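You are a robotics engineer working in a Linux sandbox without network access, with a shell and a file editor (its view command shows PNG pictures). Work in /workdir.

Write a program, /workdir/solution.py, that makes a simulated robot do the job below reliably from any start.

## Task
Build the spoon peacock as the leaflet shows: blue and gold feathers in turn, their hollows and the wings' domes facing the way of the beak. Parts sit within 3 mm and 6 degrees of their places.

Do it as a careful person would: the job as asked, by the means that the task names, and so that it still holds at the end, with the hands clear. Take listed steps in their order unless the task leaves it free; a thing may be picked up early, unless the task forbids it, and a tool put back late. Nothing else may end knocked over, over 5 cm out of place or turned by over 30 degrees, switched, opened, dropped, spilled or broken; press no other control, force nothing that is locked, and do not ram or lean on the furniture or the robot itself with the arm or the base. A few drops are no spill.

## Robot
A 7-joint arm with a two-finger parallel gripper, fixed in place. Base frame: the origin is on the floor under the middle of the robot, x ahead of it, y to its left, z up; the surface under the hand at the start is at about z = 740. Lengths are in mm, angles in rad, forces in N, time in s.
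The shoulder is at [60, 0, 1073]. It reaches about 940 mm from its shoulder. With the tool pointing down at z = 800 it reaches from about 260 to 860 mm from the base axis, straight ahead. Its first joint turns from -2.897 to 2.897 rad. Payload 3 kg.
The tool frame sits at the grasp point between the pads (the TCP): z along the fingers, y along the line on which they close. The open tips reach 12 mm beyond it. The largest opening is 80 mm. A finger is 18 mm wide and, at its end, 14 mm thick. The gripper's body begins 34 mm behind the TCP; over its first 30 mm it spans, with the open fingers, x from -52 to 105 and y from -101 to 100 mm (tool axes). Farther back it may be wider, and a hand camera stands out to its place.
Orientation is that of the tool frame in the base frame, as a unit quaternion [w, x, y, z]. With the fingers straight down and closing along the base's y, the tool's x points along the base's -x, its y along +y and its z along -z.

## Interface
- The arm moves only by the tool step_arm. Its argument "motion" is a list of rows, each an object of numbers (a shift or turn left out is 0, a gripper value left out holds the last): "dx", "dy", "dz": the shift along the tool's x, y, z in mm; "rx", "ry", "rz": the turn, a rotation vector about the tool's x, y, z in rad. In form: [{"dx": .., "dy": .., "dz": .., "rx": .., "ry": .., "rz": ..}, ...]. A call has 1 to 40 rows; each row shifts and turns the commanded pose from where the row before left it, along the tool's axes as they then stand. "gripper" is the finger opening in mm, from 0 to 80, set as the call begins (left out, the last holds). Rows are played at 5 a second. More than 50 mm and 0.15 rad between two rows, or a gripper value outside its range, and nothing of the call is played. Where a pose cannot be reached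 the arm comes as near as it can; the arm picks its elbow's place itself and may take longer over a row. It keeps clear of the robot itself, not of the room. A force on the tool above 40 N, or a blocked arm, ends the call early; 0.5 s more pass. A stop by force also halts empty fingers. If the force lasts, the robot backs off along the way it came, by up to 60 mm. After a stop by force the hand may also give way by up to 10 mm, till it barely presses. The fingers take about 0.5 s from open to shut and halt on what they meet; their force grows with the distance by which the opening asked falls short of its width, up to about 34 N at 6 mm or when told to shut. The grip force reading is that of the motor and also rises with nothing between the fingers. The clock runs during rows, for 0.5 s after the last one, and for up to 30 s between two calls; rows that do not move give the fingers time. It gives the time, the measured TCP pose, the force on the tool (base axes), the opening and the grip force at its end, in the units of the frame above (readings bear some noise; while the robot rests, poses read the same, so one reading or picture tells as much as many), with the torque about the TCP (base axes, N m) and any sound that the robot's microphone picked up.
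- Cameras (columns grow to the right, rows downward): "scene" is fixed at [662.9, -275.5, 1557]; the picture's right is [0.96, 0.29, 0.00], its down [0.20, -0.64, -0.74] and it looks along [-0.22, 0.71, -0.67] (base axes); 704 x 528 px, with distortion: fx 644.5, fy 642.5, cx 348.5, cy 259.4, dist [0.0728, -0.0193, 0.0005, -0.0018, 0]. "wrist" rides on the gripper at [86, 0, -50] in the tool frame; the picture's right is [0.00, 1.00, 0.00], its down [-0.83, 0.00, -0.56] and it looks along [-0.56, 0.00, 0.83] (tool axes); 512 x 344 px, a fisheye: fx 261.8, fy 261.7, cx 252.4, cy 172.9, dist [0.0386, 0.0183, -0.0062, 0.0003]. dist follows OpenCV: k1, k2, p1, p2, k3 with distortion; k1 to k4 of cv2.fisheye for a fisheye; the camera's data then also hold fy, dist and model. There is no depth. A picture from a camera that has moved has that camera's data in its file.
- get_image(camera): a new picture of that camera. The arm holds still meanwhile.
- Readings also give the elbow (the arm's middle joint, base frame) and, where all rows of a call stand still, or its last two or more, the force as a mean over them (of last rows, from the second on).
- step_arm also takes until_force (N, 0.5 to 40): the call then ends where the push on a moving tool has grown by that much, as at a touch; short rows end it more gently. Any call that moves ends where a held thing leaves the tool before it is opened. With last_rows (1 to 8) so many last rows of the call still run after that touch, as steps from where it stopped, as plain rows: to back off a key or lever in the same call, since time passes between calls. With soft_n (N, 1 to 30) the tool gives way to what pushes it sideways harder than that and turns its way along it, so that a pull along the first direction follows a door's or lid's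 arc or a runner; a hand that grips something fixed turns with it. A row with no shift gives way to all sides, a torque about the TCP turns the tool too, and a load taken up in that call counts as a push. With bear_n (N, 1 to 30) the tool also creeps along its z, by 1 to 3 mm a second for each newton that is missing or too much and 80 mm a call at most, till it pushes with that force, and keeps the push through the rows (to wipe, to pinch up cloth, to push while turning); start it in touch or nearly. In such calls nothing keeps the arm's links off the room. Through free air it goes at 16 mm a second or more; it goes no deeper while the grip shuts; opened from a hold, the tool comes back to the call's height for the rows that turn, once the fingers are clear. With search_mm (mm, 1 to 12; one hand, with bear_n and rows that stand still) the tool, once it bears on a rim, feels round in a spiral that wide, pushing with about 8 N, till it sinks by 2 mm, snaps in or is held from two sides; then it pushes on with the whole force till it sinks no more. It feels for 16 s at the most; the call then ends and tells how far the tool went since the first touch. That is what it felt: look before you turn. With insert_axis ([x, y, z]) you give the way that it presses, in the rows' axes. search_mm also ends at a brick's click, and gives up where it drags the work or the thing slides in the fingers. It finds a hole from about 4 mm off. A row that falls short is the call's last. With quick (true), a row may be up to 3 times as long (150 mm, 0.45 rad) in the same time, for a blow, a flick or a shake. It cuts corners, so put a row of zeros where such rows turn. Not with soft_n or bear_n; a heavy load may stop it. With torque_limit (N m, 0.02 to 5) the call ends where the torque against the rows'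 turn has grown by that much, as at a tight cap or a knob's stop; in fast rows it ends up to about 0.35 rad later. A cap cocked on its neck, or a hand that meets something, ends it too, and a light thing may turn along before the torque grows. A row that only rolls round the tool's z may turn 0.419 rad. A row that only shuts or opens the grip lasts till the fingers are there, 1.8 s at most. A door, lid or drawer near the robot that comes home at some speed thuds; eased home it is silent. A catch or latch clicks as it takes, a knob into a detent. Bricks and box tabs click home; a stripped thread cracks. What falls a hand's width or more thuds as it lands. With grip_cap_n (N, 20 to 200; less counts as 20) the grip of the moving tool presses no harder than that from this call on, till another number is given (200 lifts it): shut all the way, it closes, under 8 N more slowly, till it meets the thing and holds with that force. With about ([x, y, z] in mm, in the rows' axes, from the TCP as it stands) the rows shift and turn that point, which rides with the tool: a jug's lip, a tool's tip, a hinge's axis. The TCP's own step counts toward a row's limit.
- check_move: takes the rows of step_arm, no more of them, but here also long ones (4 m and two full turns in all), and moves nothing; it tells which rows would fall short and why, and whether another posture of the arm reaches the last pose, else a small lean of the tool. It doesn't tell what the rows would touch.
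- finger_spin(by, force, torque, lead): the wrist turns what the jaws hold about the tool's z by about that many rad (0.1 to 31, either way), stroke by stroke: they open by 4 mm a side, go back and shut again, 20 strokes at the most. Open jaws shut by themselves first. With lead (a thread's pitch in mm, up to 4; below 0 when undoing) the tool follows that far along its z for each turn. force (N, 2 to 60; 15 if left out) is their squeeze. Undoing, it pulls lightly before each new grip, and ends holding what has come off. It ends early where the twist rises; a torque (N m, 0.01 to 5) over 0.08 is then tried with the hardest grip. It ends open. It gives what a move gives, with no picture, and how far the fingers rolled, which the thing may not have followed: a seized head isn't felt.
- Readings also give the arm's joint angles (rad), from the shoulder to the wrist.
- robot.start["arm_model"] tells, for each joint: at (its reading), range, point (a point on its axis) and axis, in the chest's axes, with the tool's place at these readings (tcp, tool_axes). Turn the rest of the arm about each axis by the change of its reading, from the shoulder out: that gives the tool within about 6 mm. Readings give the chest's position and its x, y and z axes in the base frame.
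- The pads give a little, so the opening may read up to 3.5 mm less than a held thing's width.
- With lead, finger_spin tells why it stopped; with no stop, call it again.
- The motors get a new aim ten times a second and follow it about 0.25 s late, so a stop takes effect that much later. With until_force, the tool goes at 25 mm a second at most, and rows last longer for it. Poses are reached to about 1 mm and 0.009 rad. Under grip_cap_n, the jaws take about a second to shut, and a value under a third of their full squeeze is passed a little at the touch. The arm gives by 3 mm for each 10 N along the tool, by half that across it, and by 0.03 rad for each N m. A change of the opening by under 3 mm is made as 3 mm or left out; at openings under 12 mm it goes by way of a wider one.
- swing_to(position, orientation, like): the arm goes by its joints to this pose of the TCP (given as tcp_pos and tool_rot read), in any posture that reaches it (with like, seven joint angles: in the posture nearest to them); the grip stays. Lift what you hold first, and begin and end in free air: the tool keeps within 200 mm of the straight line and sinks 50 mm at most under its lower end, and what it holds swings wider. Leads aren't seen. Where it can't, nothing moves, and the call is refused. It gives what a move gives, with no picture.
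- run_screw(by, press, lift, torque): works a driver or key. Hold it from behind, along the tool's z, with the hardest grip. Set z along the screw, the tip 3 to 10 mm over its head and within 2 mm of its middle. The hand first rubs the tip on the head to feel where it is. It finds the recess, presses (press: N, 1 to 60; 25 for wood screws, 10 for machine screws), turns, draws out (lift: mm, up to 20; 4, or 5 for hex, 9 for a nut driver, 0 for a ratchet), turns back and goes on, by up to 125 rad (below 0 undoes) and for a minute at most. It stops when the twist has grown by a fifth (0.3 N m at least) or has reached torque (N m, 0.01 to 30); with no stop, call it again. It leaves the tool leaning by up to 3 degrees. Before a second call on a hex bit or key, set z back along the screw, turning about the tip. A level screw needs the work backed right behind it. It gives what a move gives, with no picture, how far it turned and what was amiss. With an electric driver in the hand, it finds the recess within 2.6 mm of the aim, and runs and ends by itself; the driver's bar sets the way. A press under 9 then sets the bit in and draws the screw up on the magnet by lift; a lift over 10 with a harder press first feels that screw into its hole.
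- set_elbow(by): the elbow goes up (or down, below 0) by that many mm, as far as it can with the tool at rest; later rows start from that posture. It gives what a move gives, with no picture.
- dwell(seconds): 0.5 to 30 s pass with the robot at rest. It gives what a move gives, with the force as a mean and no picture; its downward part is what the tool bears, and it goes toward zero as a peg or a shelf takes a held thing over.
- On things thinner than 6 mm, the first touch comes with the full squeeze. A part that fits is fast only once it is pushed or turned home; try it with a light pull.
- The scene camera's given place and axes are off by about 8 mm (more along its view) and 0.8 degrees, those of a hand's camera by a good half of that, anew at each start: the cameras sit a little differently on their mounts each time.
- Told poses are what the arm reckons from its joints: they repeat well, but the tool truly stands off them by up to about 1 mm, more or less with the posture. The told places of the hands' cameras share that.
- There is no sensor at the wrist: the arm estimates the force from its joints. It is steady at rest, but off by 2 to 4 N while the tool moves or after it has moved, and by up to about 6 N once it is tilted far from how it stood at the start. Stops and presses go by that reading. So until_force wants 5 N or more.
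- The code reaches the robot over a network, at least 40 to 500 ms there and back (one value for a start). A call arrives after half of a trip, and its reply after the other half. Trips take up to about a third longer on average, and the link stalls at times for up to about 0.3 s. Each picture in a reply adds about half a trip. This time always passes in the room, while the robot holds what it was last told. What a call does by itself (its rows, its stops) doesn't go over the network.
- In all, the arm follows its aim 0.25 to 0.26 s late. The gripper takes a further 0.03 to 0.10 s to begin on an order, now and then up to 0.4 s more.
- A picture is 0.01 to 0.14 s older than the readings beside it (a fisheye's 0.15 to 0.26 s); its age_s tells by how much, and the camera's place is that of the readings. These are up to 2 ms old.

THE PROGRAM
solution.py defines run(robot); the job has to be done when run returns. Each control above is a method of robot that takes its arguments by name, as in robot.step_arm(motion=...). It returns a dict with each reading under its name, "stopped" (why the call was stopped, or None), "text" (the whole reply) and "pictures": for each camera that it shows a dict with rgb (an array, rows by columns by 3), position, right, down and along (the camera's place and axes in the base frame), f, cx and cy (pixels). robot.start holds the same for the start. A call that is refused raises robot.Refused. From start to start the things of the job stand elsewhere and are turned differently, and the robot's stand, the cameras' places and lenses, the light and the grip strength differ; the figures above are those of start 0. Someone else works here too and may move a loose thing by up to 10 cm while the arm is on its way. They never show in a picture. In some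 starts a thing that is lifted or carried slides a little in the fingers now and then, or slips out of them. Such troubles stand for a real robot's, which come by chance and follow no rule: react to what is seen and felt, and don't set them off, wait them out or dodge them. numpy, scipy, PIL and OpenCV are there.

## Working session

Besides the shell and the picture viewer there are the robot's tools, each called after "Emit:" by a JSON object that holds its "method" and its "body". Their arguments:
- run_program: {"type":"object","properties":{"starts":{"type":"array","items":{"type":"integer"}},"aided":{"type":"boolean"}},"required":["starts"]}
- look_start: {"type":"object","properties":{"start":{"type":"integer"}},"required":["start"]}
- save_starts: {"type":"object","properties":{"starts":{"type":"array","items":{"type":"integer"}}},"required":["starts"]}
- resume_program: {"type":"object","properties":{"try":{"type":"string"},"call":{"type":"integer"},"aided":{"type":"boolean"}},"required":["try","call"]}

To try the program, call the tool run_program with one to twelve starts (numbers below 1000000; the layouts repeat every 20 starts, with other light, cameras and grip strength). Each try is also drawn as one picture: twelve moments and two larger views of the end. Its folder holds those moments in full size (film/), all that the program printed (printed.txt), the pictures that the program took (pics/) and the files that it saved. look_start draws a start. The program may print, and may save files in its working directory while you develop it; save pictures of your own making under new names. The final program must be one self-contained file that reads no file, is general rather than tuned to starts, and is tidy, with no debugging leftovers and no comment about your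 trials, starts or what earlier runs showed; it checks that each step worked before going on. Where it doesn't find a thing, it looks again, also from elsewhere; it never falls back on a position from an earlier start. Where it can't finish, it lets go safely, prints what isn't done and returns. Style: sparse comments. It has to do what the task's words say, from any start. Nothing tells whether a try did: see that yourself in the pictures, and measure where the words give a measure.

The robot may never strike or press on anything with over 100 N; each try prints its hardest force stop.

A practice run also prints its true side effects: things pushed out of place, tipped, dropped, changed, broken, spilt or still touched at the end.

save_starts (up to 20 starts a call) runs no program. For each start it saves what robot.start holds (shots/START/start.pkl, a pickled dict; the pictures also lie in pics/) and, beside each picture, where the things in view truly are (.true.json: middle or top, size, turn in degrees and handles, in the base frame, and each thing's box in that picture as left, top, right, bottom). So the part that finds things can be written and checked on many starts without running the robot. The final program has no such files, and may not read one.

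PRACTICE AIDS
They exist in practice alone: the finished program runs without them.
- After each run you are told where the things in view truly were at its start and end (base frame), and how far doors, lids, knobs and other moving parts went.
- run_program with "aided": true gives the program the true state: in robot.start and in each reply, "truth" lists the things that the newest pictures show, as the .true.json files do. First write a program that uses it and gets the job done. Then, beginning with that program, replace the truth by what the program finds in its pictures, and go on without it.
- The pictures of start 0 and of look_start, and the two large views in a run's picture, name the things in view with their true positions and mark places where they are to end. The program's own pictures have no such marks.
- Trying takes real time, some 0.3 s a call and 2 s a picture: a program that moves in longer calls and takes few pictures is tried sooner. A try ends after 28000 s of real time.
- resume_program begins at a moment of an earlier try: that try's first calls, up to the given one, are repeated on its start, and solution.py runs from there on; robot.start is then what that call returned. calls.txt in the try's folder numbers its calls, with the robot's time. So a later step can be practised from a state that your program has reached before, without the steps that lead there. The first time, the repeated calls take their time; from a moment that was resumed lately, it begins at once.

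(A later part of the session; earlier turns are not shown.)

```bash
cd /workdir; cat src/d_eye.py src/e_survey.py
```

```text
# ---------------------------------------------------------------- eye

DIRECTIONS = 8


def edge_kernels():
    v, u = np.mgrid[-4:5, -4:5]
    for angle in np.arange(DIRECTIONS) * np.pi / DIRECTIONS:
        across, along = u * np.cos(angle) + v * np.sin(angle), v * np.cos(angle) - u * np.sin(angle)
        kernel = across * np.exp(-across ** 2 / 1.3 - along ** 2 / 6)
        yield (kernel / (kernel * across).sum()).astype(np.float32)


def sample(image, pixels, method=cv2.INTER_LINEAR):
    grid = pixels.reshape(len(pixels), -1, 2).astype(np.float32)
    return cv2.remap(image, grid, None, method).reshape(pixels.shape[:-1] + image.shape[2:])


class Picture:
    """A picture of the wrist camera, with the tool's pose and opening at the time."""

    def __init__(self, data, tool, opening):
        self.lens, self.tool, self.opening = data, tool, opening
        self.rgb = data["rgb"].astype(np.float32)
        self.size = np.array(self.rgb.shape[1::-1])
        smooth = cv2.GaussianBlur(self.rgb, (0, 0), 0.6)
        self.gradient = cv2.Sobel(smooth, -1, 1, 0) / 8, cv2.Sobel(smooth, -1, 0, 1) / 8
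        power = np.array([cv2.transform(cv2.filter2D(self.rgb, -1, k) ** 2, np.ones((1, 3))) for k in edge_kernels()])
        self.noise = np.sqrt(np.quantile(power[:, ::4, ::4], 0.35))
        crosswise = np.roll(power, DIRECTIONS // 2, 0)
        peak = np.array([cv2.dilate(layer, np.ones((3, 3))) for layer in power])
        self.edgeness = power / (peak + crosswise + (3 * self.noise + 1) ** 2)

    def project(self, points):
        """Pixels of points in the camera's frame."""
        lens, radius = self.lens, np.hypot(points[..., 0], points[..., 1]) + 1e-9
        theta = np.minimum(np.arctan2(radius, points[..., 2]), 1.5)
        scale = theta * np.polyval(np.r_[lens["dist"][::-1], 1], theta ** 2) / radius
        return points[..., :2] * scale[..., None] * (lens["f"], lens["fy"]) + (lens["cx"], lens["cy"])

    def inside(self, pixels):
        return ((pixels > 5) & (pixels < self.size - 6)).all(-1)

    def snap(self, pixels, normals, reach):
        """Offset along each normal to the nearest strong edge, and how far to trust it."""
        offsets = np.arange(-reach - 0.5, reach + 0.6, 0.5)
        tangents = normals[:, ::-1] * (1, -1)
        grid = (pixels[:, None, None] + offsets[:, None, None] * normals[:, None, None]
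                + np.array([-1.2, 0, 1.2])[:, None] * tangents[:, None, None])
        slope = sum(sample(g, grid, cv2.INTER_CUBIC).mean(2) * n[:, None, None] for g, n in zip(self.gradient, normals.T))
        slope = np.linalg.norm(slope, axis=2)
        a, b, c = slope[:, :-2], slope[:, 1:-1], slope[:, 2:]
        merit = ((b >= a) & (b > c)) * np.sqrt(b) * np.exp(-(offsets[1:-1] / reach) ** 2)
        best = np.arange(len(pixels)), merit.argmax(1)
        a, b, c = a[best], b[best], c[best]
        offset = offsets[1:-1][best[1]] + np.clip(0.25 * (a - c) / np.minimum(a - 2 * b + c, -1e-6), -0.5, 0.5)
        return offset, (merit[best] > 0) * b ** 4 / (b ** 4 + (3 * self.noise + 1) ** 4)


class Sighting:
    """The edge points of a thing that should show in a picture."""

    def __init__(self, eye, picture, thing, spacing=2.0):
        self.picture, self.thing = picture, thing
        pose, shape = eye.seen_pose(picture, thing), thing.shape
        shown = shape.outline(inv(pose)[:3, 3])
        points = apply(pose, shape.points[shown])
        pixels = picture.project(points)
        along = picture.project(points + 0.1 * shape.tangents[shown] @ pose[:3, :3].T) - pixels
        length = 10 * np.linalg.norm(along, axis=1) * shape.lengths[shown] * picture.inside(pixels)
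        count = np.diff(np.cumsum(length) // spacing, prepend=0)
        keep = np.flatnonzero(count)
        keep = keep[~eye.hidden(picture, points[keep], thing)]
        self.local, self.weights = shape.points[shown[keep]], np.minimum(count[keep], 3)
        self.normals = unit(along[keep, ::-1] * (1, -1))
        bulge = points[keep] + 0.1 * (shape.left + shape.right)[shown[keep]] @ pose[:3, :3].T
        self.outward = np.sign(((picture.project(bulge) - pixels[keep]) * self.normals).sum(1))
        self.direction = (np.arctan2(*self.normals.T[::-1]) / np.pi * DIRECTIONS).round().astype(int) % DIRECTIONS
        self.move(pose)

    def move(self, pose):
        self.points = apply(pose, self.local)
        self.pixels = self.picture.project(self.points)

    def jacobian(self, pivot):
        """Pixel motion for each unit of a twist in the pivot frame."""
        axes = pivot[:3, :3].T
        swing = np.radians(1) * np.cross(axes, (self.points - pivot[:3, 3])[:, None])
        motion = np.concatenate([np.broadcast_to(axes, swing.shape), swing], 1)
        return (self.picture.project(self.points[:, None] + 0.01 * motion) - self.pixels[:, None]) / 0.01

    def support(self, pixels):
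        u, v = np.moveaxis(np.clip(pixels + 0.5, 0, self.picture.size - 1).astype(int), -1, 0)
        return self.picture.edgeness[self.direction, v, u] @ self.weights


class Eye:
    """Fits the poses of things to the edges in pictures."""

    def __init__(self, robot, arm, room):
        self.robot, self.arm, self.room = robot, arm, room
        data = robot.start["pictures"]["wrist"]
        axes = Rotation.from_matrix(np.c_[data["right"], data["down"], data["along"]]).as_matrix()
        self.mount = inv(arm.pose) @ frame(axes, data["position"])
        self.doubt = 1.0
        self.finger = Shape([box(12, y, z) for y, z in
                             (((0.5, 18), (-9, 15)), ((3, 24), (-17, -8)), ((8, 31), (-36, -15)))], 3, 50)

    def look(self):
        return Picture(self.robot.get_image(camera="wrist")["pictures"]["wrist"], self.arm.pose, self.arm.opening)

    def seen_pose(self, picture, thing):
        """Pose of a thing in the frame of the camera when it took the picture."""
        return inv((self.arm.pose if thing.rides(self.arm) else picture.tool) @ self.mount) @ thing.pose

    def screens(self, picture, things):
        fingers = [(self.finger, inv(self.mount) @ rz(a) @ shift(y=picture.opening / 2)) for a in (0, 180)]
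        return fingers + [(t.shape, self.seen_pose(picture, t)) for t in things]

    def hidden(self, picture, points, but=None):
        hidden = np.zeros(len(points), bool)
        for shape, pose in self.screens(picture, [t for t in self.room.things if t is not but]):
            hidden |= shape.hides(apply(inv(pose), points), inv(pose)[:3, 3])
        return hidden

    def cover(self, picture, things):
        """Mask of the pixels that the things and the fingers take up."""
        mask = np.zeros(picture.rgb.shape[:2], np.uint8)
        for shape, pose in self.screens(picture, things):
            points = apply(pose, shape.points)
            for index in range(len(shape.faces)):
                ahead = points[(shape.owner == index) & (points[:, 2] > 0)]
                if len(ahead):
                    cv2.fillConvexPoly(mask, cv2.convexHull(picture.project(ahead).round().astype(np.int32)), 1)
        return cv2.dilate(mask, np.ones((5, 5)))

    def score(self, pictures, things):
        """The share of the expected edges that the pictures show."""
        sightings = [Sighting(self, p, t) for p in pictures for t in things]
        return sum(s.support(s.pixels) for s in sightings) / (sum(s.weights.sum() for s in sightings) + 10)

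    def tint(self, pictures, point, channels):
        """How strongly the pictures show a colour at the point."""
        around = np.mgrid[-1:2, -1:2].reshape(2, -1).T
        tints = [np.log(sample(p.rgb, p.project(apply(inv(p.tool @ self.mount), point)) + around) + 8) @ channels
                 for p in pictures]
        return np.quantile(tints, 0.7)

    def search(self, pictures, thing, slack, pivot=EYE):
        """Tries many poses within the slack (a twist's spread about the pivot) and takes the best."""
        sightings = [Sighting(self, p, thing, 3.0) for p in pictures]
        total = sum(s.weights.sum() for s in sightings) + 10
        jacobians = [s.jacobian(self.seen_pose(s.picture, thing) @ pivot) * np.array(slack)[:, None] for s in sightings]
        random, elite = np.random.default_rng(0), np.zeros((1, 6))
        for count, spread in ((2500, 1.0), (1200, 0.4), (800, 0.2), (500, 0.1), (400, 0.04)):
            tries = elite[random.integers(len(elite), size=count)] + spread * random.normal(size=(count, 6))
            tries = np.vstack([elite, tries * np.sign(slack)])
            merit = sum(s.support(s.pixels + np.tensordot(tries, j, (1, 1))) for s, j in zip(sightings, jacobians))
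            elite = tries[np.argsort(0.006 * (tries ** 2).sum(1) - merit / total)[:count // 60]]
        thing.local = thing.local @ pivot @ twist(elite[0] * slack) @ inv(pivot)

    def fit(self, pictures, slacks, search=True, mount_slack=0.0, reach=2.5):
        """Fits things, each within its (slack, pivot); with mount_slack also the camera's mount.

        Blur makes outlines swell or shrink. For a held thing that is fitted too, lest it be taken for distance.
        """
        things = list(slacks)
        before = [t.local @ slacks[t][1] for t in things] + [self.mount] + [p.tool @ self.mount for p in pictures]
        if search:
            for thing in things:
                self.search(pictures, thing, *slacks[thing])
        spread = np.concatenate([slacks[t][0] for t in things] + [np.repeat([4, 0.5], 3) * mount_slack]
                                + [np.repeat([0.15, 0.06], 3)] * len(pictures) + [[0.6]])
        stiffness = 1 / np.maximum(spread, 1e-4) ** 2
        wobble = np.zeros((len(pictures), 6))
        for reach in np.geomspace(reach, 1.5, 4 if reach < 3 else 7):
            now = [t.local @ slacks[t][1] for t in things] + [self.mount]
            drift = np.concatenate([untwist(inv(a) @ b) for a, b in zip(before, now)] + list(wobble) + [[0]])
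            rows, offsets, trusts = [np.zeros((0, len(spread)))], [[]], [[]]
            for (k, picture), thing in itertools.product(enumerate(pictures), things):
                s = Sighting(self, picture, thing)
                if not len(s.pixels):
                    continue
                fixed = not thing.rides(self.arm)
                s.move(twist(-wobble[k] * fixed) @ self.seen_pose(picture, thing))
                columns = np.zeros((len(s.pixels), len(before), 6, 2))
                for i, other in enumerate(things):
                    if thing.rides(other):
                        columns[:, i] = s.jacobian(self.seen_pose(picture, other) @ slacks[other][1])
                columns[:, len(things)] = -s.jacobian(EYE)
                columns[:, len(things) + 1 + k] = columns[:, len(things)] * fixed
                offset, trust = picture.snap(s.pixels, s.normals, reach)
                columns = (columns * s.normals[:, None, None]).sum(3).reshape(len(offset), -1)
                rows.append(np.c_[columns, s.outward * (not fixed)])
                offsets.append(offset)
                trusts.append(trust * s.weights)
            rows, offsets, trusts = map(np.concatenate, (rows, offsets, trusts))
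            step = np.zeros(len(spread))
            for _ in range(4):
                weighted = rows.T * trusts / (1 + ((offsets - rows @ step) / (0.5 * reach)) ** 2) ** 2
                step = np.linalg.solve(weighted @ rows + np.diag(stiffness), weighted @ offsets - stiffness * drift)
            step = step[:-1].reshape(-1, 6)
            for thing, x in zip(things, step):
                thing.local = thing.local @ slacks[thing][1] @ twist(x) @ inv(slacks[thing][1])
            self.mount = self.mount @ twist(step[len(things)])
            wobble += step[len(things) + 1:]
        return [self.score(pictures, [t]) for t in things]


# ---------------------------------------------------------------- finding things on the table

def level(reach, angle, sag=0.0):
    """Slack of a thing that stands on the table."""
    return (reach, reach, sag, sag / 5, sag / 5, angle), EYE


class Finder:
    """Lays pictures onto a level plane and matches templates there."""

    def __init__(self, eye, centre):
        self.eye, self.centre = eye, np.array(centre[:2])

    def plane(self, pictures, height, cell, feature):
        """A feature of the log colours over the plane, as the mean of the pictures that show each place."""
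        steps = np.arange(-720, 721, cell)
        x, y = np.meshgrid(self.centre[0] + steps, self.centre[1] + steps)
        grid = np.dstack([x, y, np.full(x.shape, self.eye.room.table + height)])
        middle = np.linalg.norm(grid[..., :2] - self.centre, axis=2) < 300
        total, weight = np.zeros(x.shape), np.zeros(x.shape)
        for picture in pictures:
            points = apply(inv(picture.tool @ self.eye.mount), grid)
            pixels = picture.project(points)
            colours = np.log(sample(cv2.GaussianBlur(picture.rgb, (0, 0), cell / 4), pixels) + 8)
            free = sample(self.eye.cover(picture, self.eye.room.things), pixels, cv2.INTER_NEAREST) == 0
            free &= picture.inside(pixels)
            if (free & middle).any():
                share = free / (points ** 2).sum(2) ** 2
                total += share * feature(colours, colours[free & middle])
                weight += share
        return grid, (total / np.maximum(weight, 1e-20)).astype(np.float32)

    @staticmethod
    def match(grid, feature, templates, count, allowed=True):
        """The best places for the templates: merit, place and which template."""
        best, which = np.full(feature.shape, -np.inf), np.zeros(feature.shape, int)
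        for index, template in enumerate(templates):
            answer = cv2.filter2D(feature, -1, template.astype(np.float32))
            which[answer > best], best = index, np.maximum(best, answer)
        best = np.where(allowed, best, -np.inf)
        for _ in range(count):
            at = np.unravel_index(best.argmax(), best.shape)
            yield best[at], grid[at], which[at]
            best[np.linalg.norm(grid - grid[at], axis=2) < 50] = -np.inf

    def boards(self, pictures, thing, centre, reach):
        """Likely poses of a wooden board within reach of the centre, by its warm colour."""
        def warmth(colours, usual):
            return np.clip((colours @ (1, 0, -1) - np.quantile(usual @ (1, 0, -1), 0.3)) / 0.3 - 0.6, 0, 1)

        width, depth, height = thing.shape.corners[:8].max(0)
        x, y = np.abs(np.meshgrid(*[np.arange(-190, 191, 5)] * 2))
        inside = (x < width) & (y < depth)
        ring = (x < width + 30) & (y < depth + 30) & ~inside
        template, middle = inside / inside.sum() - 0.6 * ring / ring.sum(), (len(inside) - 1) / 2
        turned = (cv2.warpAffine(template, cv2.getRotationMatrix2D((middle, middle), -yaw, 1), template.shape)
                  for yaw in range(0, 180, 3))
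        grid, feature = self.plane(pictures, height, 5, warmth)
        found = self.match(grid, feature, turned, 2, np.linalg.norm(grid[..., :2] - centre, axis=2) < reach)
        return [(merit, shift(*place[:2], self.eye.room.table) @ rz(3 * index + angle))
                for merit, place, index in found for angle in range(0, 360, 90 if width - depth < 10 else 180)]

    def sheet(self, pictures):
        """The likeliest pose of the leaflet: white on its face, and not white beside it."""
        x, y = np.reshape(np.meshgrid((-245, -195, -100, 0, 100, 195, 245), (-25, 12, 70, 150, 280)), (2, -1))
        probes = np.c_[x, np.where(y > 0, y / 2, y), np.maximum(y, 0) * 0.866]
        signs = np.where((abs(x) < 210) & (y > 0), 1, -1)
        maps = []
        for picture in pictures:
            light = cv2.morphologyEx(cv2.blur(picture.rgb.min(2), (3, 3)), cv2.MORPH_CLOSE, np.ones((9, 9)))
            white = np.clip(4 * np.log((light + 1) / (1.6 * np.quantile(light, 0.4) + 1)), -1, 1).astype(np.float32)
            maps.append(cv2.GaussianBlur(white * (self.eye.cover(picture, self.eye.room.things) == 0), (0, 0), 2))
        random, elite = np.random.default_rng(0), np.array([[*1.3 * self.centre, bearing(self.centre) - 90]])
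        for count, spread in ((12000, 200), (3000, 50), (1500, 20), (1000, 8), (1000, 3)):
            tries = elite[random.integers(len(elite), size=count)] + random.normal(size=(count, 3)) * (spread, spread, spread / 8)
            turns = Rotation.from_euler("z", tries[:, 2:], degrees=True).as_matrix()
            points = probes @ turns.transpose(0, 2, 1) + (tries * (1, 1, 0) + (0, 0, self.eye.room.table))[:, None]
            merit = sum(sample(white, p.project(apply(inv(p.tool @ self.eye.mount), points))) @ signs
                        for p, white in zip(pictures, maps))
            elite = tries[np.argsort(-merit)[:count // 100]]
        return [(1, shift(x, y, self.eye.room.table) @ rz(yaw)) for x, y, yaw in elite[:3]]

    @staticmethod
    def odd(colours, window):
        return colours - cv2.medianBlur((colours * 45).astype(np.uint8), window) / 45

    def specks(self, pictures):
        """Places of small golden spots on the table."""
        def gold(colours, _):
            return np.clip(self.odd(colours, 17) @ (0.7, 0.3, -1), 0, 0.5)

        radius = np.hypot(*np.mgrid[-12:13, -12:13])
        template = (radius < 2.5) / (radius < 2.5).sum() - 3 * (radius > 5) / (radius > 5).sum()
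        found = list(self.match(*self.plane(pictures, 4, 2.5, gold), [template], 4))
        return [place for merit, place, _ in found if merit > 0.4 * found[0][0]]

    def oddness(self, picture, grid, cell, width):
        """For the table and each board: its height, and maps of where it shows and how odd it looks there."""
        points, window = apply(inv(picture.tool @ self.eye.mount), grid), 2 * int(width / cell) + 1
        pixels = picture.project(points)
        colours = np.log(sample(cv2.GaussianBlur(picture.rgb, (0, 0), cell / 4), pixels) + 8)
        shown = picture.inside(pixels)
        shown[shown] = ~self.eye.hidden(picture, apply(inv(picture.tool @ self.eye.mount), grid[shown] + (0, 0, 1.5)))
        for ground in np.unique(grid[..., 2]):
            free = cv2.erode((shown & (grid[..., 2] == ground)).astype(np.float32), np.ones((5, 5)))
            blurred = [cv2.blur(layer, (window, window)) for layer in (colours * free[..., None], free + 1e-6)]
            odd = self.odd(np.where(free[..., None], colours, blurred[0] / blurred[1][..., None]), window)
            odd = np.hypot(odd.mean(2) / 0.35, (odd[..., 0] - odd[..., 2]) / 0.25).clip(0, 1) ** 2
            yield ground, (np.dstack([free, free * odd]) * 1e5 / (points ** 2).sum(2, keepdims=True)).astype(np.float32)

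    def strays(self, pictures, thing, rests, spot, reach, cell):
        """Likely poses of a small thing that lies within reach of the spot, in one of its resting poses."""
        steps = np.arange(-reach - 90, reach + 90, cell)
        grid = np.dstack(np.meshgrid(spot[0] + steps, spot[1] + steps, [0.0]))
        grid[..., 2] = self.eye.room.ground(grid)
        maps = [((p.tool @ self.eye.mount)[:3, 3], *layer) for p in pictures for layer in self.oddness(p, grid, cell, 100 if thing.name in ("fan", "body") else 55)]
        near = (np.abs(grid - spot)[..., :2].max(2) < reach) & (np.hypot(grid[..., 0], grid[..., 1]) > 230)
        found, likely = [], np.clip(1.2 - self.eye.room.outside(grid) / 350, 0.1, 1) if reach > 100 else 1
        for rest in rests:
            poses, templates = zip(*(self.template(thing.shape, rz(yaw) @ rest, cell) for yaw in range(0, 360, 6)))
            for level in np.unique(grid[near, 2]):
                plane = grid * (1, 1, 0) + (0, 0, level + np.ptp(apply(rest, thing.shape.corners)[:, 2]) / 2)
                total = sum(sample(layer, (eye - grid[0, 0] + (plane - eye) * (eye[2] - ground) / (eye[2] - plane[0, 0, 2]))[..., :2] / cell)
                            for eye, ground, layer in maps)
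                allowed = near & (cv2.dilate(np.uint8(grid[..., 2] == level), np.ones((int(30 / cell),) * 2)) > 0)
                found += [(merit, shift(*place) @ poses[index]) for merit, place, index
                          in self.match(plane, likely * total[..., 1] / (total[..., 0] + 0.01), templates, reach // 25, allowed)]
        return sorted(found, key=lambda item: -item[0])

    @staticmethod
    def template(shape, pose, cell):
        """The pose about its middle, and how it looks from above: a core with a halo."""
        points, half = apply(pose, shape.points), int(85 / cell)
        middle = (points.min(0) + points.max(0)) / 2
        mask = np.zeros((2 * half + 1,) * 2, np.uint8)
        for index in range(len(shape.faces)):
            corners = ((points - middle)[shape.owner == index, :2] / cell + half) * 8
            cv2.fillConvexPoly(mask, cv2.convexHull(corners.astype(np.int32)), 255, cv2.LINE_AA, 3)
        core = cv2.GaussianBlur(mask / 255, (0, 0), 0.7) ** 2
        halo = cv2.GaussianBlur(mask / 255, (0, 0), 9 / cell) * (cv2.dilate(mask, np.ones((5, 5))) == 0)
        return shift(*-middle) @ pose, core / core.sum() - halo / halo.sum()
```

```bash
cd /workdir; cat src/f_parts.py src/g_job.py
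```

```text
# ---------------------------------------------------------------- the kit

X, Y = EYE[:2, :3]

# How parts lie when they do not stand in a place.
RESTS = {
    "fan": [rx(-90), EYE], "feather": [rx(-90), rx(90)], "tube": [rx(-90), EYE], "wing": [rx(-90), rx(90)], "crest": [rx(-90)],
    "neck": [ry(87.5) @ rz(-4.6), ry(-87.5) @ rz(4.6)],
    "body": [ry(80) @ rz(16), ry(-80) @ rz(-16), EYE, ry(68) @ rz(-35), ry(-68) @ rz(35), rx(-48), rx(48), rx(-125), rx(185)],
}

# The merit from which a match is beyond doubt, where it is not 0.8.
SURE = {"neck": 0.68, "body": 0.64, "fan": 0.7, "tube": 0.88}

# Where lying parts can be pinched: the point, the closing line, the width and how far the fingers may pass the point.
PINCHES = {
    "fan": [((0, 0, -13), X, 14.6, 6), ((0, 0, -19), X, 14.6, 6)],
    "feather": [((0, 0, 74), X, 6, 8), ((0, 0, 109), X, 28.4, 6)],
    "tube": [((0, 0, 27), X, 11.7, 5)],
    "body": [((0, -21.9, 65), X, 12.6, 5), ((24.8, 12.1, 59), Y, 6.9, 5), ((-24.8, 12.1, 59), Y, 6.9, 5),
             ((0, -21.9, 65), Y, 6.9, 5), ((0, 0, 36.2), X, 46.5, 7), ((0, 0, 36.2), Y, 69.6, 7)],
    "wing": [((0, 0, 49), X, 36.6, 6), ((0, 0, 22), X, 8, 8), ((0, 0, 12), X, 8, 8)],
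    "neck": [((0, -4, 99), Y, 6.9, 5), ((0, 0, 10), Y, 2, 4), ((0, 4.3, 57), Y, 3.6, 4)],
    "crest": [((0, 0, 46), X, 27, 4), ((0, 0, 19), X, 8, 4)],
}

# Coloured spots of the parts, and the channels by which their colour is told.
GOLD, BLUE, TEAL = (1, 0, -1), (-1, 0, 1), (-1, 1, 0)
TINTS = {"fan": ((0, 0, 25), GOLD), "gold feather": ((0, 3, 112), GOLD), "blue feather": ((0, 3, 112), BLUE),
         "tube": ((0, 0, 17), GOLD), "neck": ((0, -18, 80), GOLD), "crest": ((0, 0, 48), TEAL)}

# How far beside its place a part is aimed, try after try.
ASIDE = (0, 0), (0, 0), (0, 1), (0, -1), (1.3, 0), (-1.3, 0)


class Place:
    """Where a part goes in along its -z: how deep, how far past home to aim, how far it is left to drop."""

    def __init__(self, owner, local, depth, push=1, drop=0):
        self.owner, self.local, self.depth, self.push, self.drop = owner, local, depth, push, drop
        self.key = owner, *local[:3, 3].round(1)

    @property
    def pose(self):
        return self.local if self.owner is None else self.owner.pose @ self.local

    def turned(self, angle):
        return Place(self.owner, self.local @ rz(angle), self.depth, self.push, self.drop)


class Grip:
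    """The tool's pose on a part, the part's width there and the opening to come with. A low grip touches the ground."""

    def __init__(self, pose, width, opening, cost=0.0, low=False):
        self.pose, self.width, self.opening, self.cost, self.low = pose, width, opening, cost, low


def make_grips(kind):
    def fanned(point, yaws, leans, width, opening, liked=0, tilt=0):
        return [Grip(shift(*point) @ rx(tilt) @ hand((0, 0, 0), yaw, lean), width, opening, abs(lean - liked) / 40)
                for yaw in yaws for lean in leans]

    return {
        "plinth": fanned((0, -16, 68), (90, -90), (0,), 30, 50) + fanned((0, -16, 77), (90, -90), (0,), 30, 50)
        + fanned((0, -16, 77), (-90,), (15, 30), 30, 50) + fanned((0, -37.9, 128), (-90,), (15, 25), 12.5, 26),
        "fan": fanned((0, 0, 30), (0, 180), (0, -15, 15, -30, -45, -58), 7.6, 24),
        "feather": fanned((0, 2.65, 116), (0, 180), (0, -15, 15, -30), 6.7, 26, tilt=1.7),
        "tube": fanned((0, 0, 33), (-90, -70, -110, -50, -130), (20, 10, 30, 45), 11.4, 24, 20),
        "body": fanned((0, -21.9, 66), (-90,), (15, 25, 5), 12.5, 26, 15),
        "wing": fanned((0, -1, 60), (-90,), (30, 40), 34.6, 41, 30) + fanned((0, -1, 62.5), (-90,), (22,), 34, 41, 30)
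        + fanned((0, -3.7, 60), (0, 180), (0,), 8.5, 24),
        "neck": fanned((0, -4, 100), (-90,), (30, 20, 40), 12.5, 26, 30)
        + fanned((0, -4, 100), (-90, 90), (0,), 12.5, 26, 30),
        "crest": fanned((0, 0, 31), (0, 180), (0, -15, 15), 4.2, 16),
    }[kind]


class Part(Thing):
    """A part of the peacock. While it stands in a place, rest is how it was last known to sit there.

    While it is held, trust is by how much a fit has to be better before it is believed to have slid.
    """

    def __init__(self, name, shapes, home, seat, lean):
        self.kind = name.split()[-1]
        super().__init__(name, shapes[self.kind])
        self.home, self.seat, self.grips = home, seat, make_grips(self.kind)
        self.tip = np.array([0, 0, self.shape.corners[:, 2].min()])
        self.tang = None if self.kind in ("fan", "tube", "body") else shapes["tang"]
        self.pivot = shift(*self.tip) @ shift(z=8)
        self.play = {"fan": 0.25, "tube": 0.4, "body": 0.7}.get(self.kind, 1.7)
        self.place = self.rest = self.goal = self.down = None
        self.unsure = self.fallen = False
        self.trust, self.picks, self.snags, self.misses, self.searched = 0.0, 0, 0, Counter(), []
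        if home:
            self.stand(home, rx(lean))

    def stand(self, place, lean=EYE):
        self.place, self.parent = place, place.owner
        self.local = self.rest = place.local @ self.pivot @ lean @ inv(self.pivot)
        self.grips = make_grips(self.kind)

    def lie(self, room):
        """Notes that the part lies loose, and works out the grips that its bed allows."""
        self.rest_on(None)
        self.place, self.grips = None, make_grips(self.kind)
        if self.kind == "tube":  # Either end can be its top, and any side its front.
            lying, outward = abs(self.pose[2, 2]) < 0.9, self.pose[:3, 3] * (1, 1, 0)
            if lying and (outward @ self.pose[:3, 2] < 0) == (self.snags % 4 < 2):
                self.pose = self.pose @ shift(z=34) @ rx(180)
            self.pose = self.pose @ rz(bearing((EYE[2, :3] if lying else -outward) @ self.pose[:3, :3]) + 90)
        for rank, (point, axis, width, depth) in enumerate(PINCHES[self.kind]):
            point, closing = apply(self.pose, point), self.pose[:3, :3] @ axis
            dome_up = width > 20 and self.pose[2, 1] * {"feather": 1, "wing": -1}.get(self.kind, 0) > 0
            if dome_up or abs(closing[2]) > 0.6:
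                continue
            if width > 40:
                closing = unit(closing * (1, 1, 0))
            down = unit(closing * closing[2] - (0, 0, 1))
            beside = point + np.outer(np.linspace(-1, 1, 9), closing) * (width / 2 + 20)
            ground = room.ground(beside)
            room_below = (beside[:, 2] - np.where(ground < point[2], ground, room.table)).min() / -down[2] - 1
            corner = frame(np.c_[np.cross(closing, down), closing, down], point + down * min(depth, room_below))
            for flip, lean in itertools.product((0, 180), (0, 25, 38, 46)):
                pose = corner @ rz(flip) @ ry(lean) @ shift(9.5 * np.sign(lean), 0, -12)
                x, y, z = apply(inv(pose) @ self.pose, self.shape.points).T
                y = y[(np.abs(x) < 9.5) & (np.abs(y) < width / 2 + 8) & (z < 13.5)]
                if len(y) and min(width - 3, 0.88 * width) < np.ptp(y) < width + 1:
                    pose, opening = pose @ shift(y=(y.min() + y.max()) / 2), min(width + 13, 79)
                    if room.clearance([pose], opening, apply(self.pose, self.shape.skin))[0] > 0.3:
                        self.grips.append(Grip(inv(self.pose) @ pose, np.ptp(y), opening, rank / 2, room_below < depth - 1.5))

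    def offset(self, place):
        """Where the part is, as a twist from its home in that place."""
        return untwist(inv(place.pose @ self.pivot) @ self.pose @ self.pivot)


def make_parts(shapes, block, rack, plinth):
    """The parts in the leaflet's order."""
    def part(name, home, seat, lean=0.0):
        parts.append(Part(name, shapes, home, seat, lean))
        return parts[-1]

    parts = []
    fan = part("fan", Place(block, shift(45, 70, 50), 28, 1, 17), Place(plinth, shift(0, 38, 68), 28, 12))
    for colour, y, slots in (("gold", -40, zip((-50, 0, 50), (-36, 0, 36))),
                             ("blue", 40, zip((-75, -25, 25, 75), (-54, -18, 18, 54)))):
        for x, angle in slots:
            part(f"{colour} feather", Place(rack, shift(x, y, 4), 16), Place(fan, ry(angle) @ shift(z=34), 20), -3.15)
    for x, side in ((20, -1), (70, 1)):
        part("tube", Place(block, shift(x, 5, 20), 1), Place(plinth, shift(12 * side, -16, 28), 52, 0, 36))
    body = part("body", Place(block, shift(-65, 50, 20), 10), Place(plinth, shift(0, -16, 62), 18, 3))
    for x, side in ((-20, 1), (-75, -1)):
        part("wing", Place(block, shift(x, -70, 4), 16),
             Place(body, shift(28.3 * side, 12.1, 62.5) @ ry(45 * side) @ shift(z=-17), 17), 2.5)
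    neck = part("neck", None, Place(body, shift(0, -21.9, 53), 17, 3))
    part("crest", Place(block, shift(30, -70, 4), 16), Place(neck, shift(0, -4, 88.5), 13.5, 2), 1.5)
    return parts


# ---------------------------------------------------------------- the job

TABLE = 740.0


class Job:
    def __init__(self, robot):
        shapes = make_shapes()
        self.room = Room(TABLE)
        self.arm = Arm(robot, self.room)
        self.eye = Eye(robot, self.arm, self.room)
        self.block, self.rack, self.plinth, self.leaflet = (
            Thing(name, shapes[name]) for name in ("block", "rack", "plinth", "leaflet"))
        self.parts = make_parts(shapes, self.block, self.rack, self.plinth)
        self.body, self.neck = self.parts[-5], self.parts[-2]
        self.stale, self.surveys, self.losses, self.site = True, 0, 0, None
        self.random = np.random.default_rng(0)
        camera = robot.start["pictures"]["scene"]
        ahead = camera["position"] + camera["along"] * (TABLE - camera["position"][2]) / camera["along"][2]
        self.finder = Finder(self.eye, 620 * unit(ahead[:2]))

    def group(self, thing):
        return [thing] + [p for p in self.parts if p is not thing and p.rides(thing)]

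    def slack(self, thing, scale=1.0):
        if thing is self.leaflet:
            return np.multiply((8, 3, 1, 0.5, 0.2, 1.2), scale), EYE
        if thing.parent is self.arm:
            return np.multiply((0.6, 0.5, 0.6, 1.2, 0.6, 0.7), scale), inv(thing.local)
        if isinstance(thing, Part) and thing.place:
            return np.multiply((0.25, 0.25, 0.3) + (thing.play,) * 3, scale), thing.pivot
        if isinstance(thing, Part):
            pivot = shift(*apply(thing.pose, thing.shape.middle)) @ rz(bearing(thing.pose[:, 2]))
            return np.multiply((1.5, 1.5, 0.2, 1.5, 0.25, 1.5), scale), inv(thing.pose) @ pivot
        return level(2 * scale, scale, 0.3)

    # ------------------------------------------------------------ looking

    def usable(self, poses, gap=25, spare=0.15):
        """Those of the poses that the arm reaches with room to spare."""
        arm = self.arm
        q, rooms = arm.chain.postures(np.array(poses))
        cloud, load = self.room.cloud(arm.carried()), arm.load()
        for pose, room, balls in zip(poses, rooms, arm.chain.balls(q)):
            off_base = np.hypot(*apply(pose, (114, 0, -80))[:2]) > 200
            if off_base and room > spare and self.room.clearance([pose], arm.opening, cloud, balls[None], load)[0] > gap:
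                yield pose

    def view(self, point, distance, yaw, lean):
        """The tool's pose for a look at the point; at yaw 0 the camera is on the robot's side."""
        tool = hand((0, 0, 0), bearing(point) + 180 + yaw, lean)
        camera = tool @ self.eye.mount
        return shift(*(point - camera[:3, 3] - distance * camera[:3, 2])) @ tool

    def look_at(self, point, distance, angles):
        changes = sorted(itertools.product((0, 0.5), (0, 40, 80, 140), (0, 15, -15, 30, -28)),
                         key=lambda change: np.abs(change) @ (6, 1 / 45, 1 / 15))
        pictures = []
        for yaw, lean in angles:
            poses = [self.view(point, distance + more, yaw - yaw * less, lean + back) for less, more, back in changes]
            with suppress(NoWay):
                self.arm.reach(itertools.islice(self.usable(poses), 0, 10, 3))
                pictures.append(self.eye.look())
        return pictures

    def sweep(self, rings):
        arm, pictures = self.arm, []
        arm.go(raised(arm.aim, max(0, TABLE + 400 - arm.aim[2, 3])))
        way = np.sign(bearing(self.finder.centre) - bearing(arm.aim[:2, 3])) or 1
        for reach, lean, angles in rings:
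            for angle in angles:
                arm.travel(rz(bearing(self.finder.centre) + way * angle) @ hand((reach, 0, TABLE + 400), 180, lean))
                pictures.append(self.eye.look())
            way = -way
        return pictures

    def choose(self, pictures, thing, candidates, scale=3):
        """Takes the candidate pose whose edges show best."""
        results = []
        for merit, thing.pose in candidates:
            if merit > 0.7 * candidates[0][0]:
                self.eye.fit(pictures, {thing: self.slack(thing, scale)})
                results.append((merit + np.mean([self.eye.score(pictures, [t]) for t in self.group(thing)]), thing.pose))
        thing.pose = max(results, key=lambda result: result[0])[1]

    def survey(self):
        """Finds the boards and the leaflet: anywhere at first, and later near where they were."""
        self.surveys += 1
        aside = (0, 8, -8)[self.surveys % 3 - 1]
        pictures = self.sweep(((520, -24, np.add((-45, -15, 15, 45), aside)), (700, -10, np.add((-32, 0, 32), aside))))
        boards = [self.block, self.rack, self.plinth]
        if self.eye.doubt:
            self.room.things.clear()
            for k, board in enumerate(boards):
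                self.room.things += self.group(board)
                self.choose(pictures, board, self.finder.boards(pictures, board, self.finder.centre, 720))
                self.eye.fit(pictures, {b: self.slack(b, 3) for b in boards[:k + 1]}, False, 1.0, 5)
            self.room.things.append(self.leaflet)
            self.choose(pictures, self.leaflet, self.finder.sheet(pictures), 2)
            self.calibrate()
        else:
            for thing in boards + [self.leaflet]:
                self.recover(pictures, thing)
        self.room.stakes += [corner for b in boards for corner in apply(b.pose, b.shape.corners[:8])]
        self.room.stakes += list(apply(self.leaflet.pose, [(-210, 0, 0), (210, 0, 0)]))
        return pictures

    def recover(self, pictures, thing):
        """Finds a board or the leaflet that may have been moved a little."""
        last, things = thing.pose, self.room.things
        self.room.things = [t for t in things if not t.rides(thing)]
        found = self.finder.sheet(pictures) if thing is self.leaflet else self.finder.boards(pictures, thing, last[:2, 3], 170)
        self.room.things = things
        poses = [pose for _, pose in found if np.linalg.norm((pose - last)[:2, 3]) < 170 and pose[:, 0] @ last[:, 0] > 0.5]
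        self.choose(pictures, thing, [(1, pose) for pose in [last] + poses])
        if self.eye.score(pictures, [thing]) < 0.25:
            thing.pose = last
            raise Moved(f"the {thing.name} was not found")

    def calibrate(self):
        """Finds how the camera sits on the hand, from close looks at the block and the plinth."""
        pictures, slacks = [], {}
        for board in (self.block, self.plinth):
            pictures += self.look_at(apply(board.pose, (0, 0, 45)), 215, ((-60, 0), (0, -30), (80, 0), (0, 10)))
            slacks[board] = self.slack(board, 2)
        self.eye.fit(pictures, slacks, False, 1.0, 10)
        slacks.update({p: self.slack(p) for p in self.parts if p.parent is self.block})
        if min(self.eye.fit(pictures, slacks, False, 1.0)[:2]) < 0.5:
            raise Moved("the boards are not where they seemed to be")
        self.eye.doubt = 0.0

    def refit(self, pictures, thing, scale=1.0, slacks=()):
        """Fits a thing, and what bears it, where it was last seen."""
        stack = thing.stack()
        for part in stack[1:]:
            part.local = part.rest
        scores = self.eye.fit(pictures, {**{t: self.slack(t, scale) for t in stack}, **dict(slacks)})
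        if max(scores[0] - 0.05, self.eye.score(pictures, stack)) < (0.25 if isinstance(stack[0], Part) else 0.35):
            raise self.lose(stack[0], "is not where it was")
        return scores[len(stack) - 1]

    def lose(self, thing, why):
        """Has a part, or else all the boards, looked for again. Returns the trouble to raise."""
        if isinstance(thing, Part):
            self.room.things.remove(thing)
        return (Trouble if isinstance(thing, Part) else Moved)(f"the {thing.name} {why}")

    def study(self, thing):
        """Measures a standing thing and what it stands on, from two sides. Returns how well it showed."""
        middle = apply(thing.pose, (thing.shape.corners.min(0) + thing.shape.corners.max(0)) / 2)
        pictures = self.look_at(middle, 185, ((-40, 0), (40, 10)))
        if thing.parent is None:
            return self.refit(pictures, thing, 1.5)
        places = [thing.place]
        if thing.fallen and thing.kind in ("feather", "wing"):
            edge_on = (bearing(thing.pose[:, 0]) - bearing(middle) + 90) % 180 - 90
            pictures += self.look_at(middle, 160, ((edge_on, 0), (edge_on - 180 * np.sign(edge_on), 0)))
            places.append(thing.place.turned(180))
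        spread, pivot = self.slack(thing, 1.3)
        spread[2], results = 2, []
        for place, height in itertools.product(places, np.arange(0, thing.place.depth, 7)):
            thing.stand(place, shift(z=height))
            score = self.refit(pictures, thing, 1, {thing: (spread, pivot)})
            results.append((score - 0.06 * np.sign(height), place, thing.local))
        score, thing.place, thing.rest = max(results, key=lambda result: result[0])
        thing.local = thing.rest
        return score

    def find_standing(self, part, reach):
        """Looks whether the part stands in a place that is within reach of where it was last seen."""
        last = part.pose
        for place in [part.seat] + self.perches(part):
            offset = part.offset(place)
            near = min(np.hypot(*offset[:2]), np.linalg.norm((last - place.pose)[:2, 3])) < reach
            if near and np.linalg.norm(offset[3:]) < 20 + reach:
                part.stand(place)
                self.room.things.append(part)
                if self.study(part) > 0.4:
                    return True
                self.room.things.remove(part)
                part.parent, part.local, part.place = None, last, None
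        return False

    def find_lying(self, part, spot):
        """The best match for the part in close looks at a spot: its merit and pose.

        Where the blot that it makes does not tell how a bulky part lies, its edges are tried in every turn.
        """
        spot = np.r_[spot[:2], self.room.ground(spot[None])]
        pictures = self.look_at(spot, 200, ((0, -30), (65, -5), (-65, -5)))
        last, rests = part.pose, RESTS[part.kind]
        found = self.finder.strays(pictures, part, rests, spot, 75, 1.5) if len(pictures) > 1 else []
        if not found or found[0][0] <= 0:
            return 0.0, last
        found = [(merit, pose) for merit, pose in found if merit > 0.5 * found[0][0]]
        blots = {round(lowest(part.shape, pose)): (merit, pose) for merit, pose in found[::-1]}
        guesses = found[:4 + 2 * len(rests)]
        guesses += [(merit, self.room.settled(part.shape, pose, 12 if part.kind == "body" else 36)) for merit, pose in guesses]
        guesses += [(found[0][0], last)] * int(np.linalg.norm(apply(last, part.shape.middle) - spot) < 50)
        results = self.match(pictures, part, guesses, (9, 9, 0, 0, 0, 3))
        for turns, slack in (([rz(yaw) @ rest for rest in rests for yaw in range(0, 360, 20)], (10, 10, 0, 0, 0, 8)),
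                             (map(frame, Rotation.random(250, self.random).as_matrix()), (10, 10, 7, 10, 10, 10))):
            if part.kind in ("fan", "body") and max(merit for merit, _ in results) < SURE[part.kind]:
                guesses = [(merit, shift(*apply(pose, part.shape.middle)[:2] - apply(way, part.shape.middle)[:2],
                                         level - lowest(part.shape, way)) @ way)
                           for way in turns for level, (merit, pose) in blots.items()]
                results += self.match(pictures, part, guesses, slack)
        return max(results, key=lambda result: result[0])

    def match(self, pictures, part, guesses, slack):
        """Refines the best of the guesses (merit and pose) at how a part lies."""
        for count in (24, 8):
            scores = []
            for k, (merit, part.pose) in enumerate(guesses):
                self.eye.search(pictures, part, slack, self.slack(part)[1])
                scores.append(self.eye.score(pictures, [part]) + merit / 2)
                guesses[k] = merit, part.pose
            guesses, slack = ranked(guesses, scores, count), np.maximum(slack, (0, 0, 3, 4, 1, 4)) * 0.7
        results = []
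        for merit, part.pose in guesses:
            self.eye.fit(pictures, {part: self.slack(part, 3)})
            free, part.pose = part.pose, self.room.settled(part.shape, part.pose, 12)
            for propped in (0, 1, 3):
                part.pose = free if propped == 3 else part.pose
                spread, pivot = self.slack(part)
                score = self.eye.fit(pictures, {part: (spread + propped * np.array((0, 0, 1, 1.2, 1.2, 0)), pivot)})[0]
                results.append((score + merit / 2 - 0.02 * propped - self.doubt(pictures, part), part.pose))
        return results

    def doubt(self, pictures, part):
        """What speaks against a lying pose: it floats, it sinks in, its colour is off or one picture alone shows it."""
        points, (spot, channels) = apply(part.pose, part.shape.corners), TINTS.get(part.name, (None, None))
        gap = (points[:, 2] - self.room.ground(points)).min()
        pale = spot is not None and self.eye.tint(pictures, apply(part.pose, spot), channels) < 0.45
        second = sorted(self.eye.score([picture], [part]) for picture in pictures)[-2]
        return 0.02 * max(gap - 1, 0) + 0.04 * max(-gap - 1, 0) + 0.3 * pale + max(0.25 - second, 0)

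    def spots(self, part, pictures):
        """Spots that are worth a closer look: around where the part was last seen, or anywhere in the pictures."""
        def marked(pictures, centre, reach, count):
            for _, pose in self.finder.strays(pictures, part, RESTS[part.kind][:3], centre, reach, 2.5):
                spot = apply(pose, part.shape.middle)
                if count and all(np.linalg.norm((spot - other)[:2]) > 50 for other in part.searched):
                    count -= 1
                    part.searched.append(spot)
                    yield spot

        last = apply(part.pose, part.shape.middle)
        if TABLE < last[2] < TABLE + 60:
            yield last
        if pictures:
            yield from self.finder.specks(pictures) if part is self.neck else []
            yield from marked(pictures, np.r_[self.finder.centre, 0], 600, 6)
        else:
            last[2] = TABLE
            yield from marked(self.look_at(last, 330, ((0, -30), (65, -10), (-65, -10))), last, 280, 5)

    def find(self, part, pictures):
        if self.find_standing(part, 25):
            return
        last, results, sure = part.pose, [(0.0, EYE)], SURE.get(part.kind, 0.8)
        for spot in self.spots(part, pictures):
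            merit, part.pose = self.find_lying(part, spot)
            results.append((merit, part.pose))
            if 0.6 * sure < merit < sure:
                results.append(self.find_lying(part, apply(part.pose, part.shape.middle)))
            part.pose = last
            if max(merit, results[-1][0]) > sure:
                break
        merit, pose = max(results, key=lambda result: result[0])
        if merit > sure - 0.08 - 0.03 * self.losses:
            part.pose, part.fallen = pose, True
            part.lie(self.room)
            self.room.things.append(part)
        elif not (pictures and self.find_standing(part, 160)):
            self.losses += 1
            raise Moved(f"the {part.name} was not found")

    def take_stock(self):
        """Finds whatever is not known to be where it was."""
        pictures = self.survey() if self.stale else []
        for part in self.parts:
            if part not in self.room.things:
                self.find(part, pictures)
                self.losses, part.searched = 0, []
        self.stale = False
```

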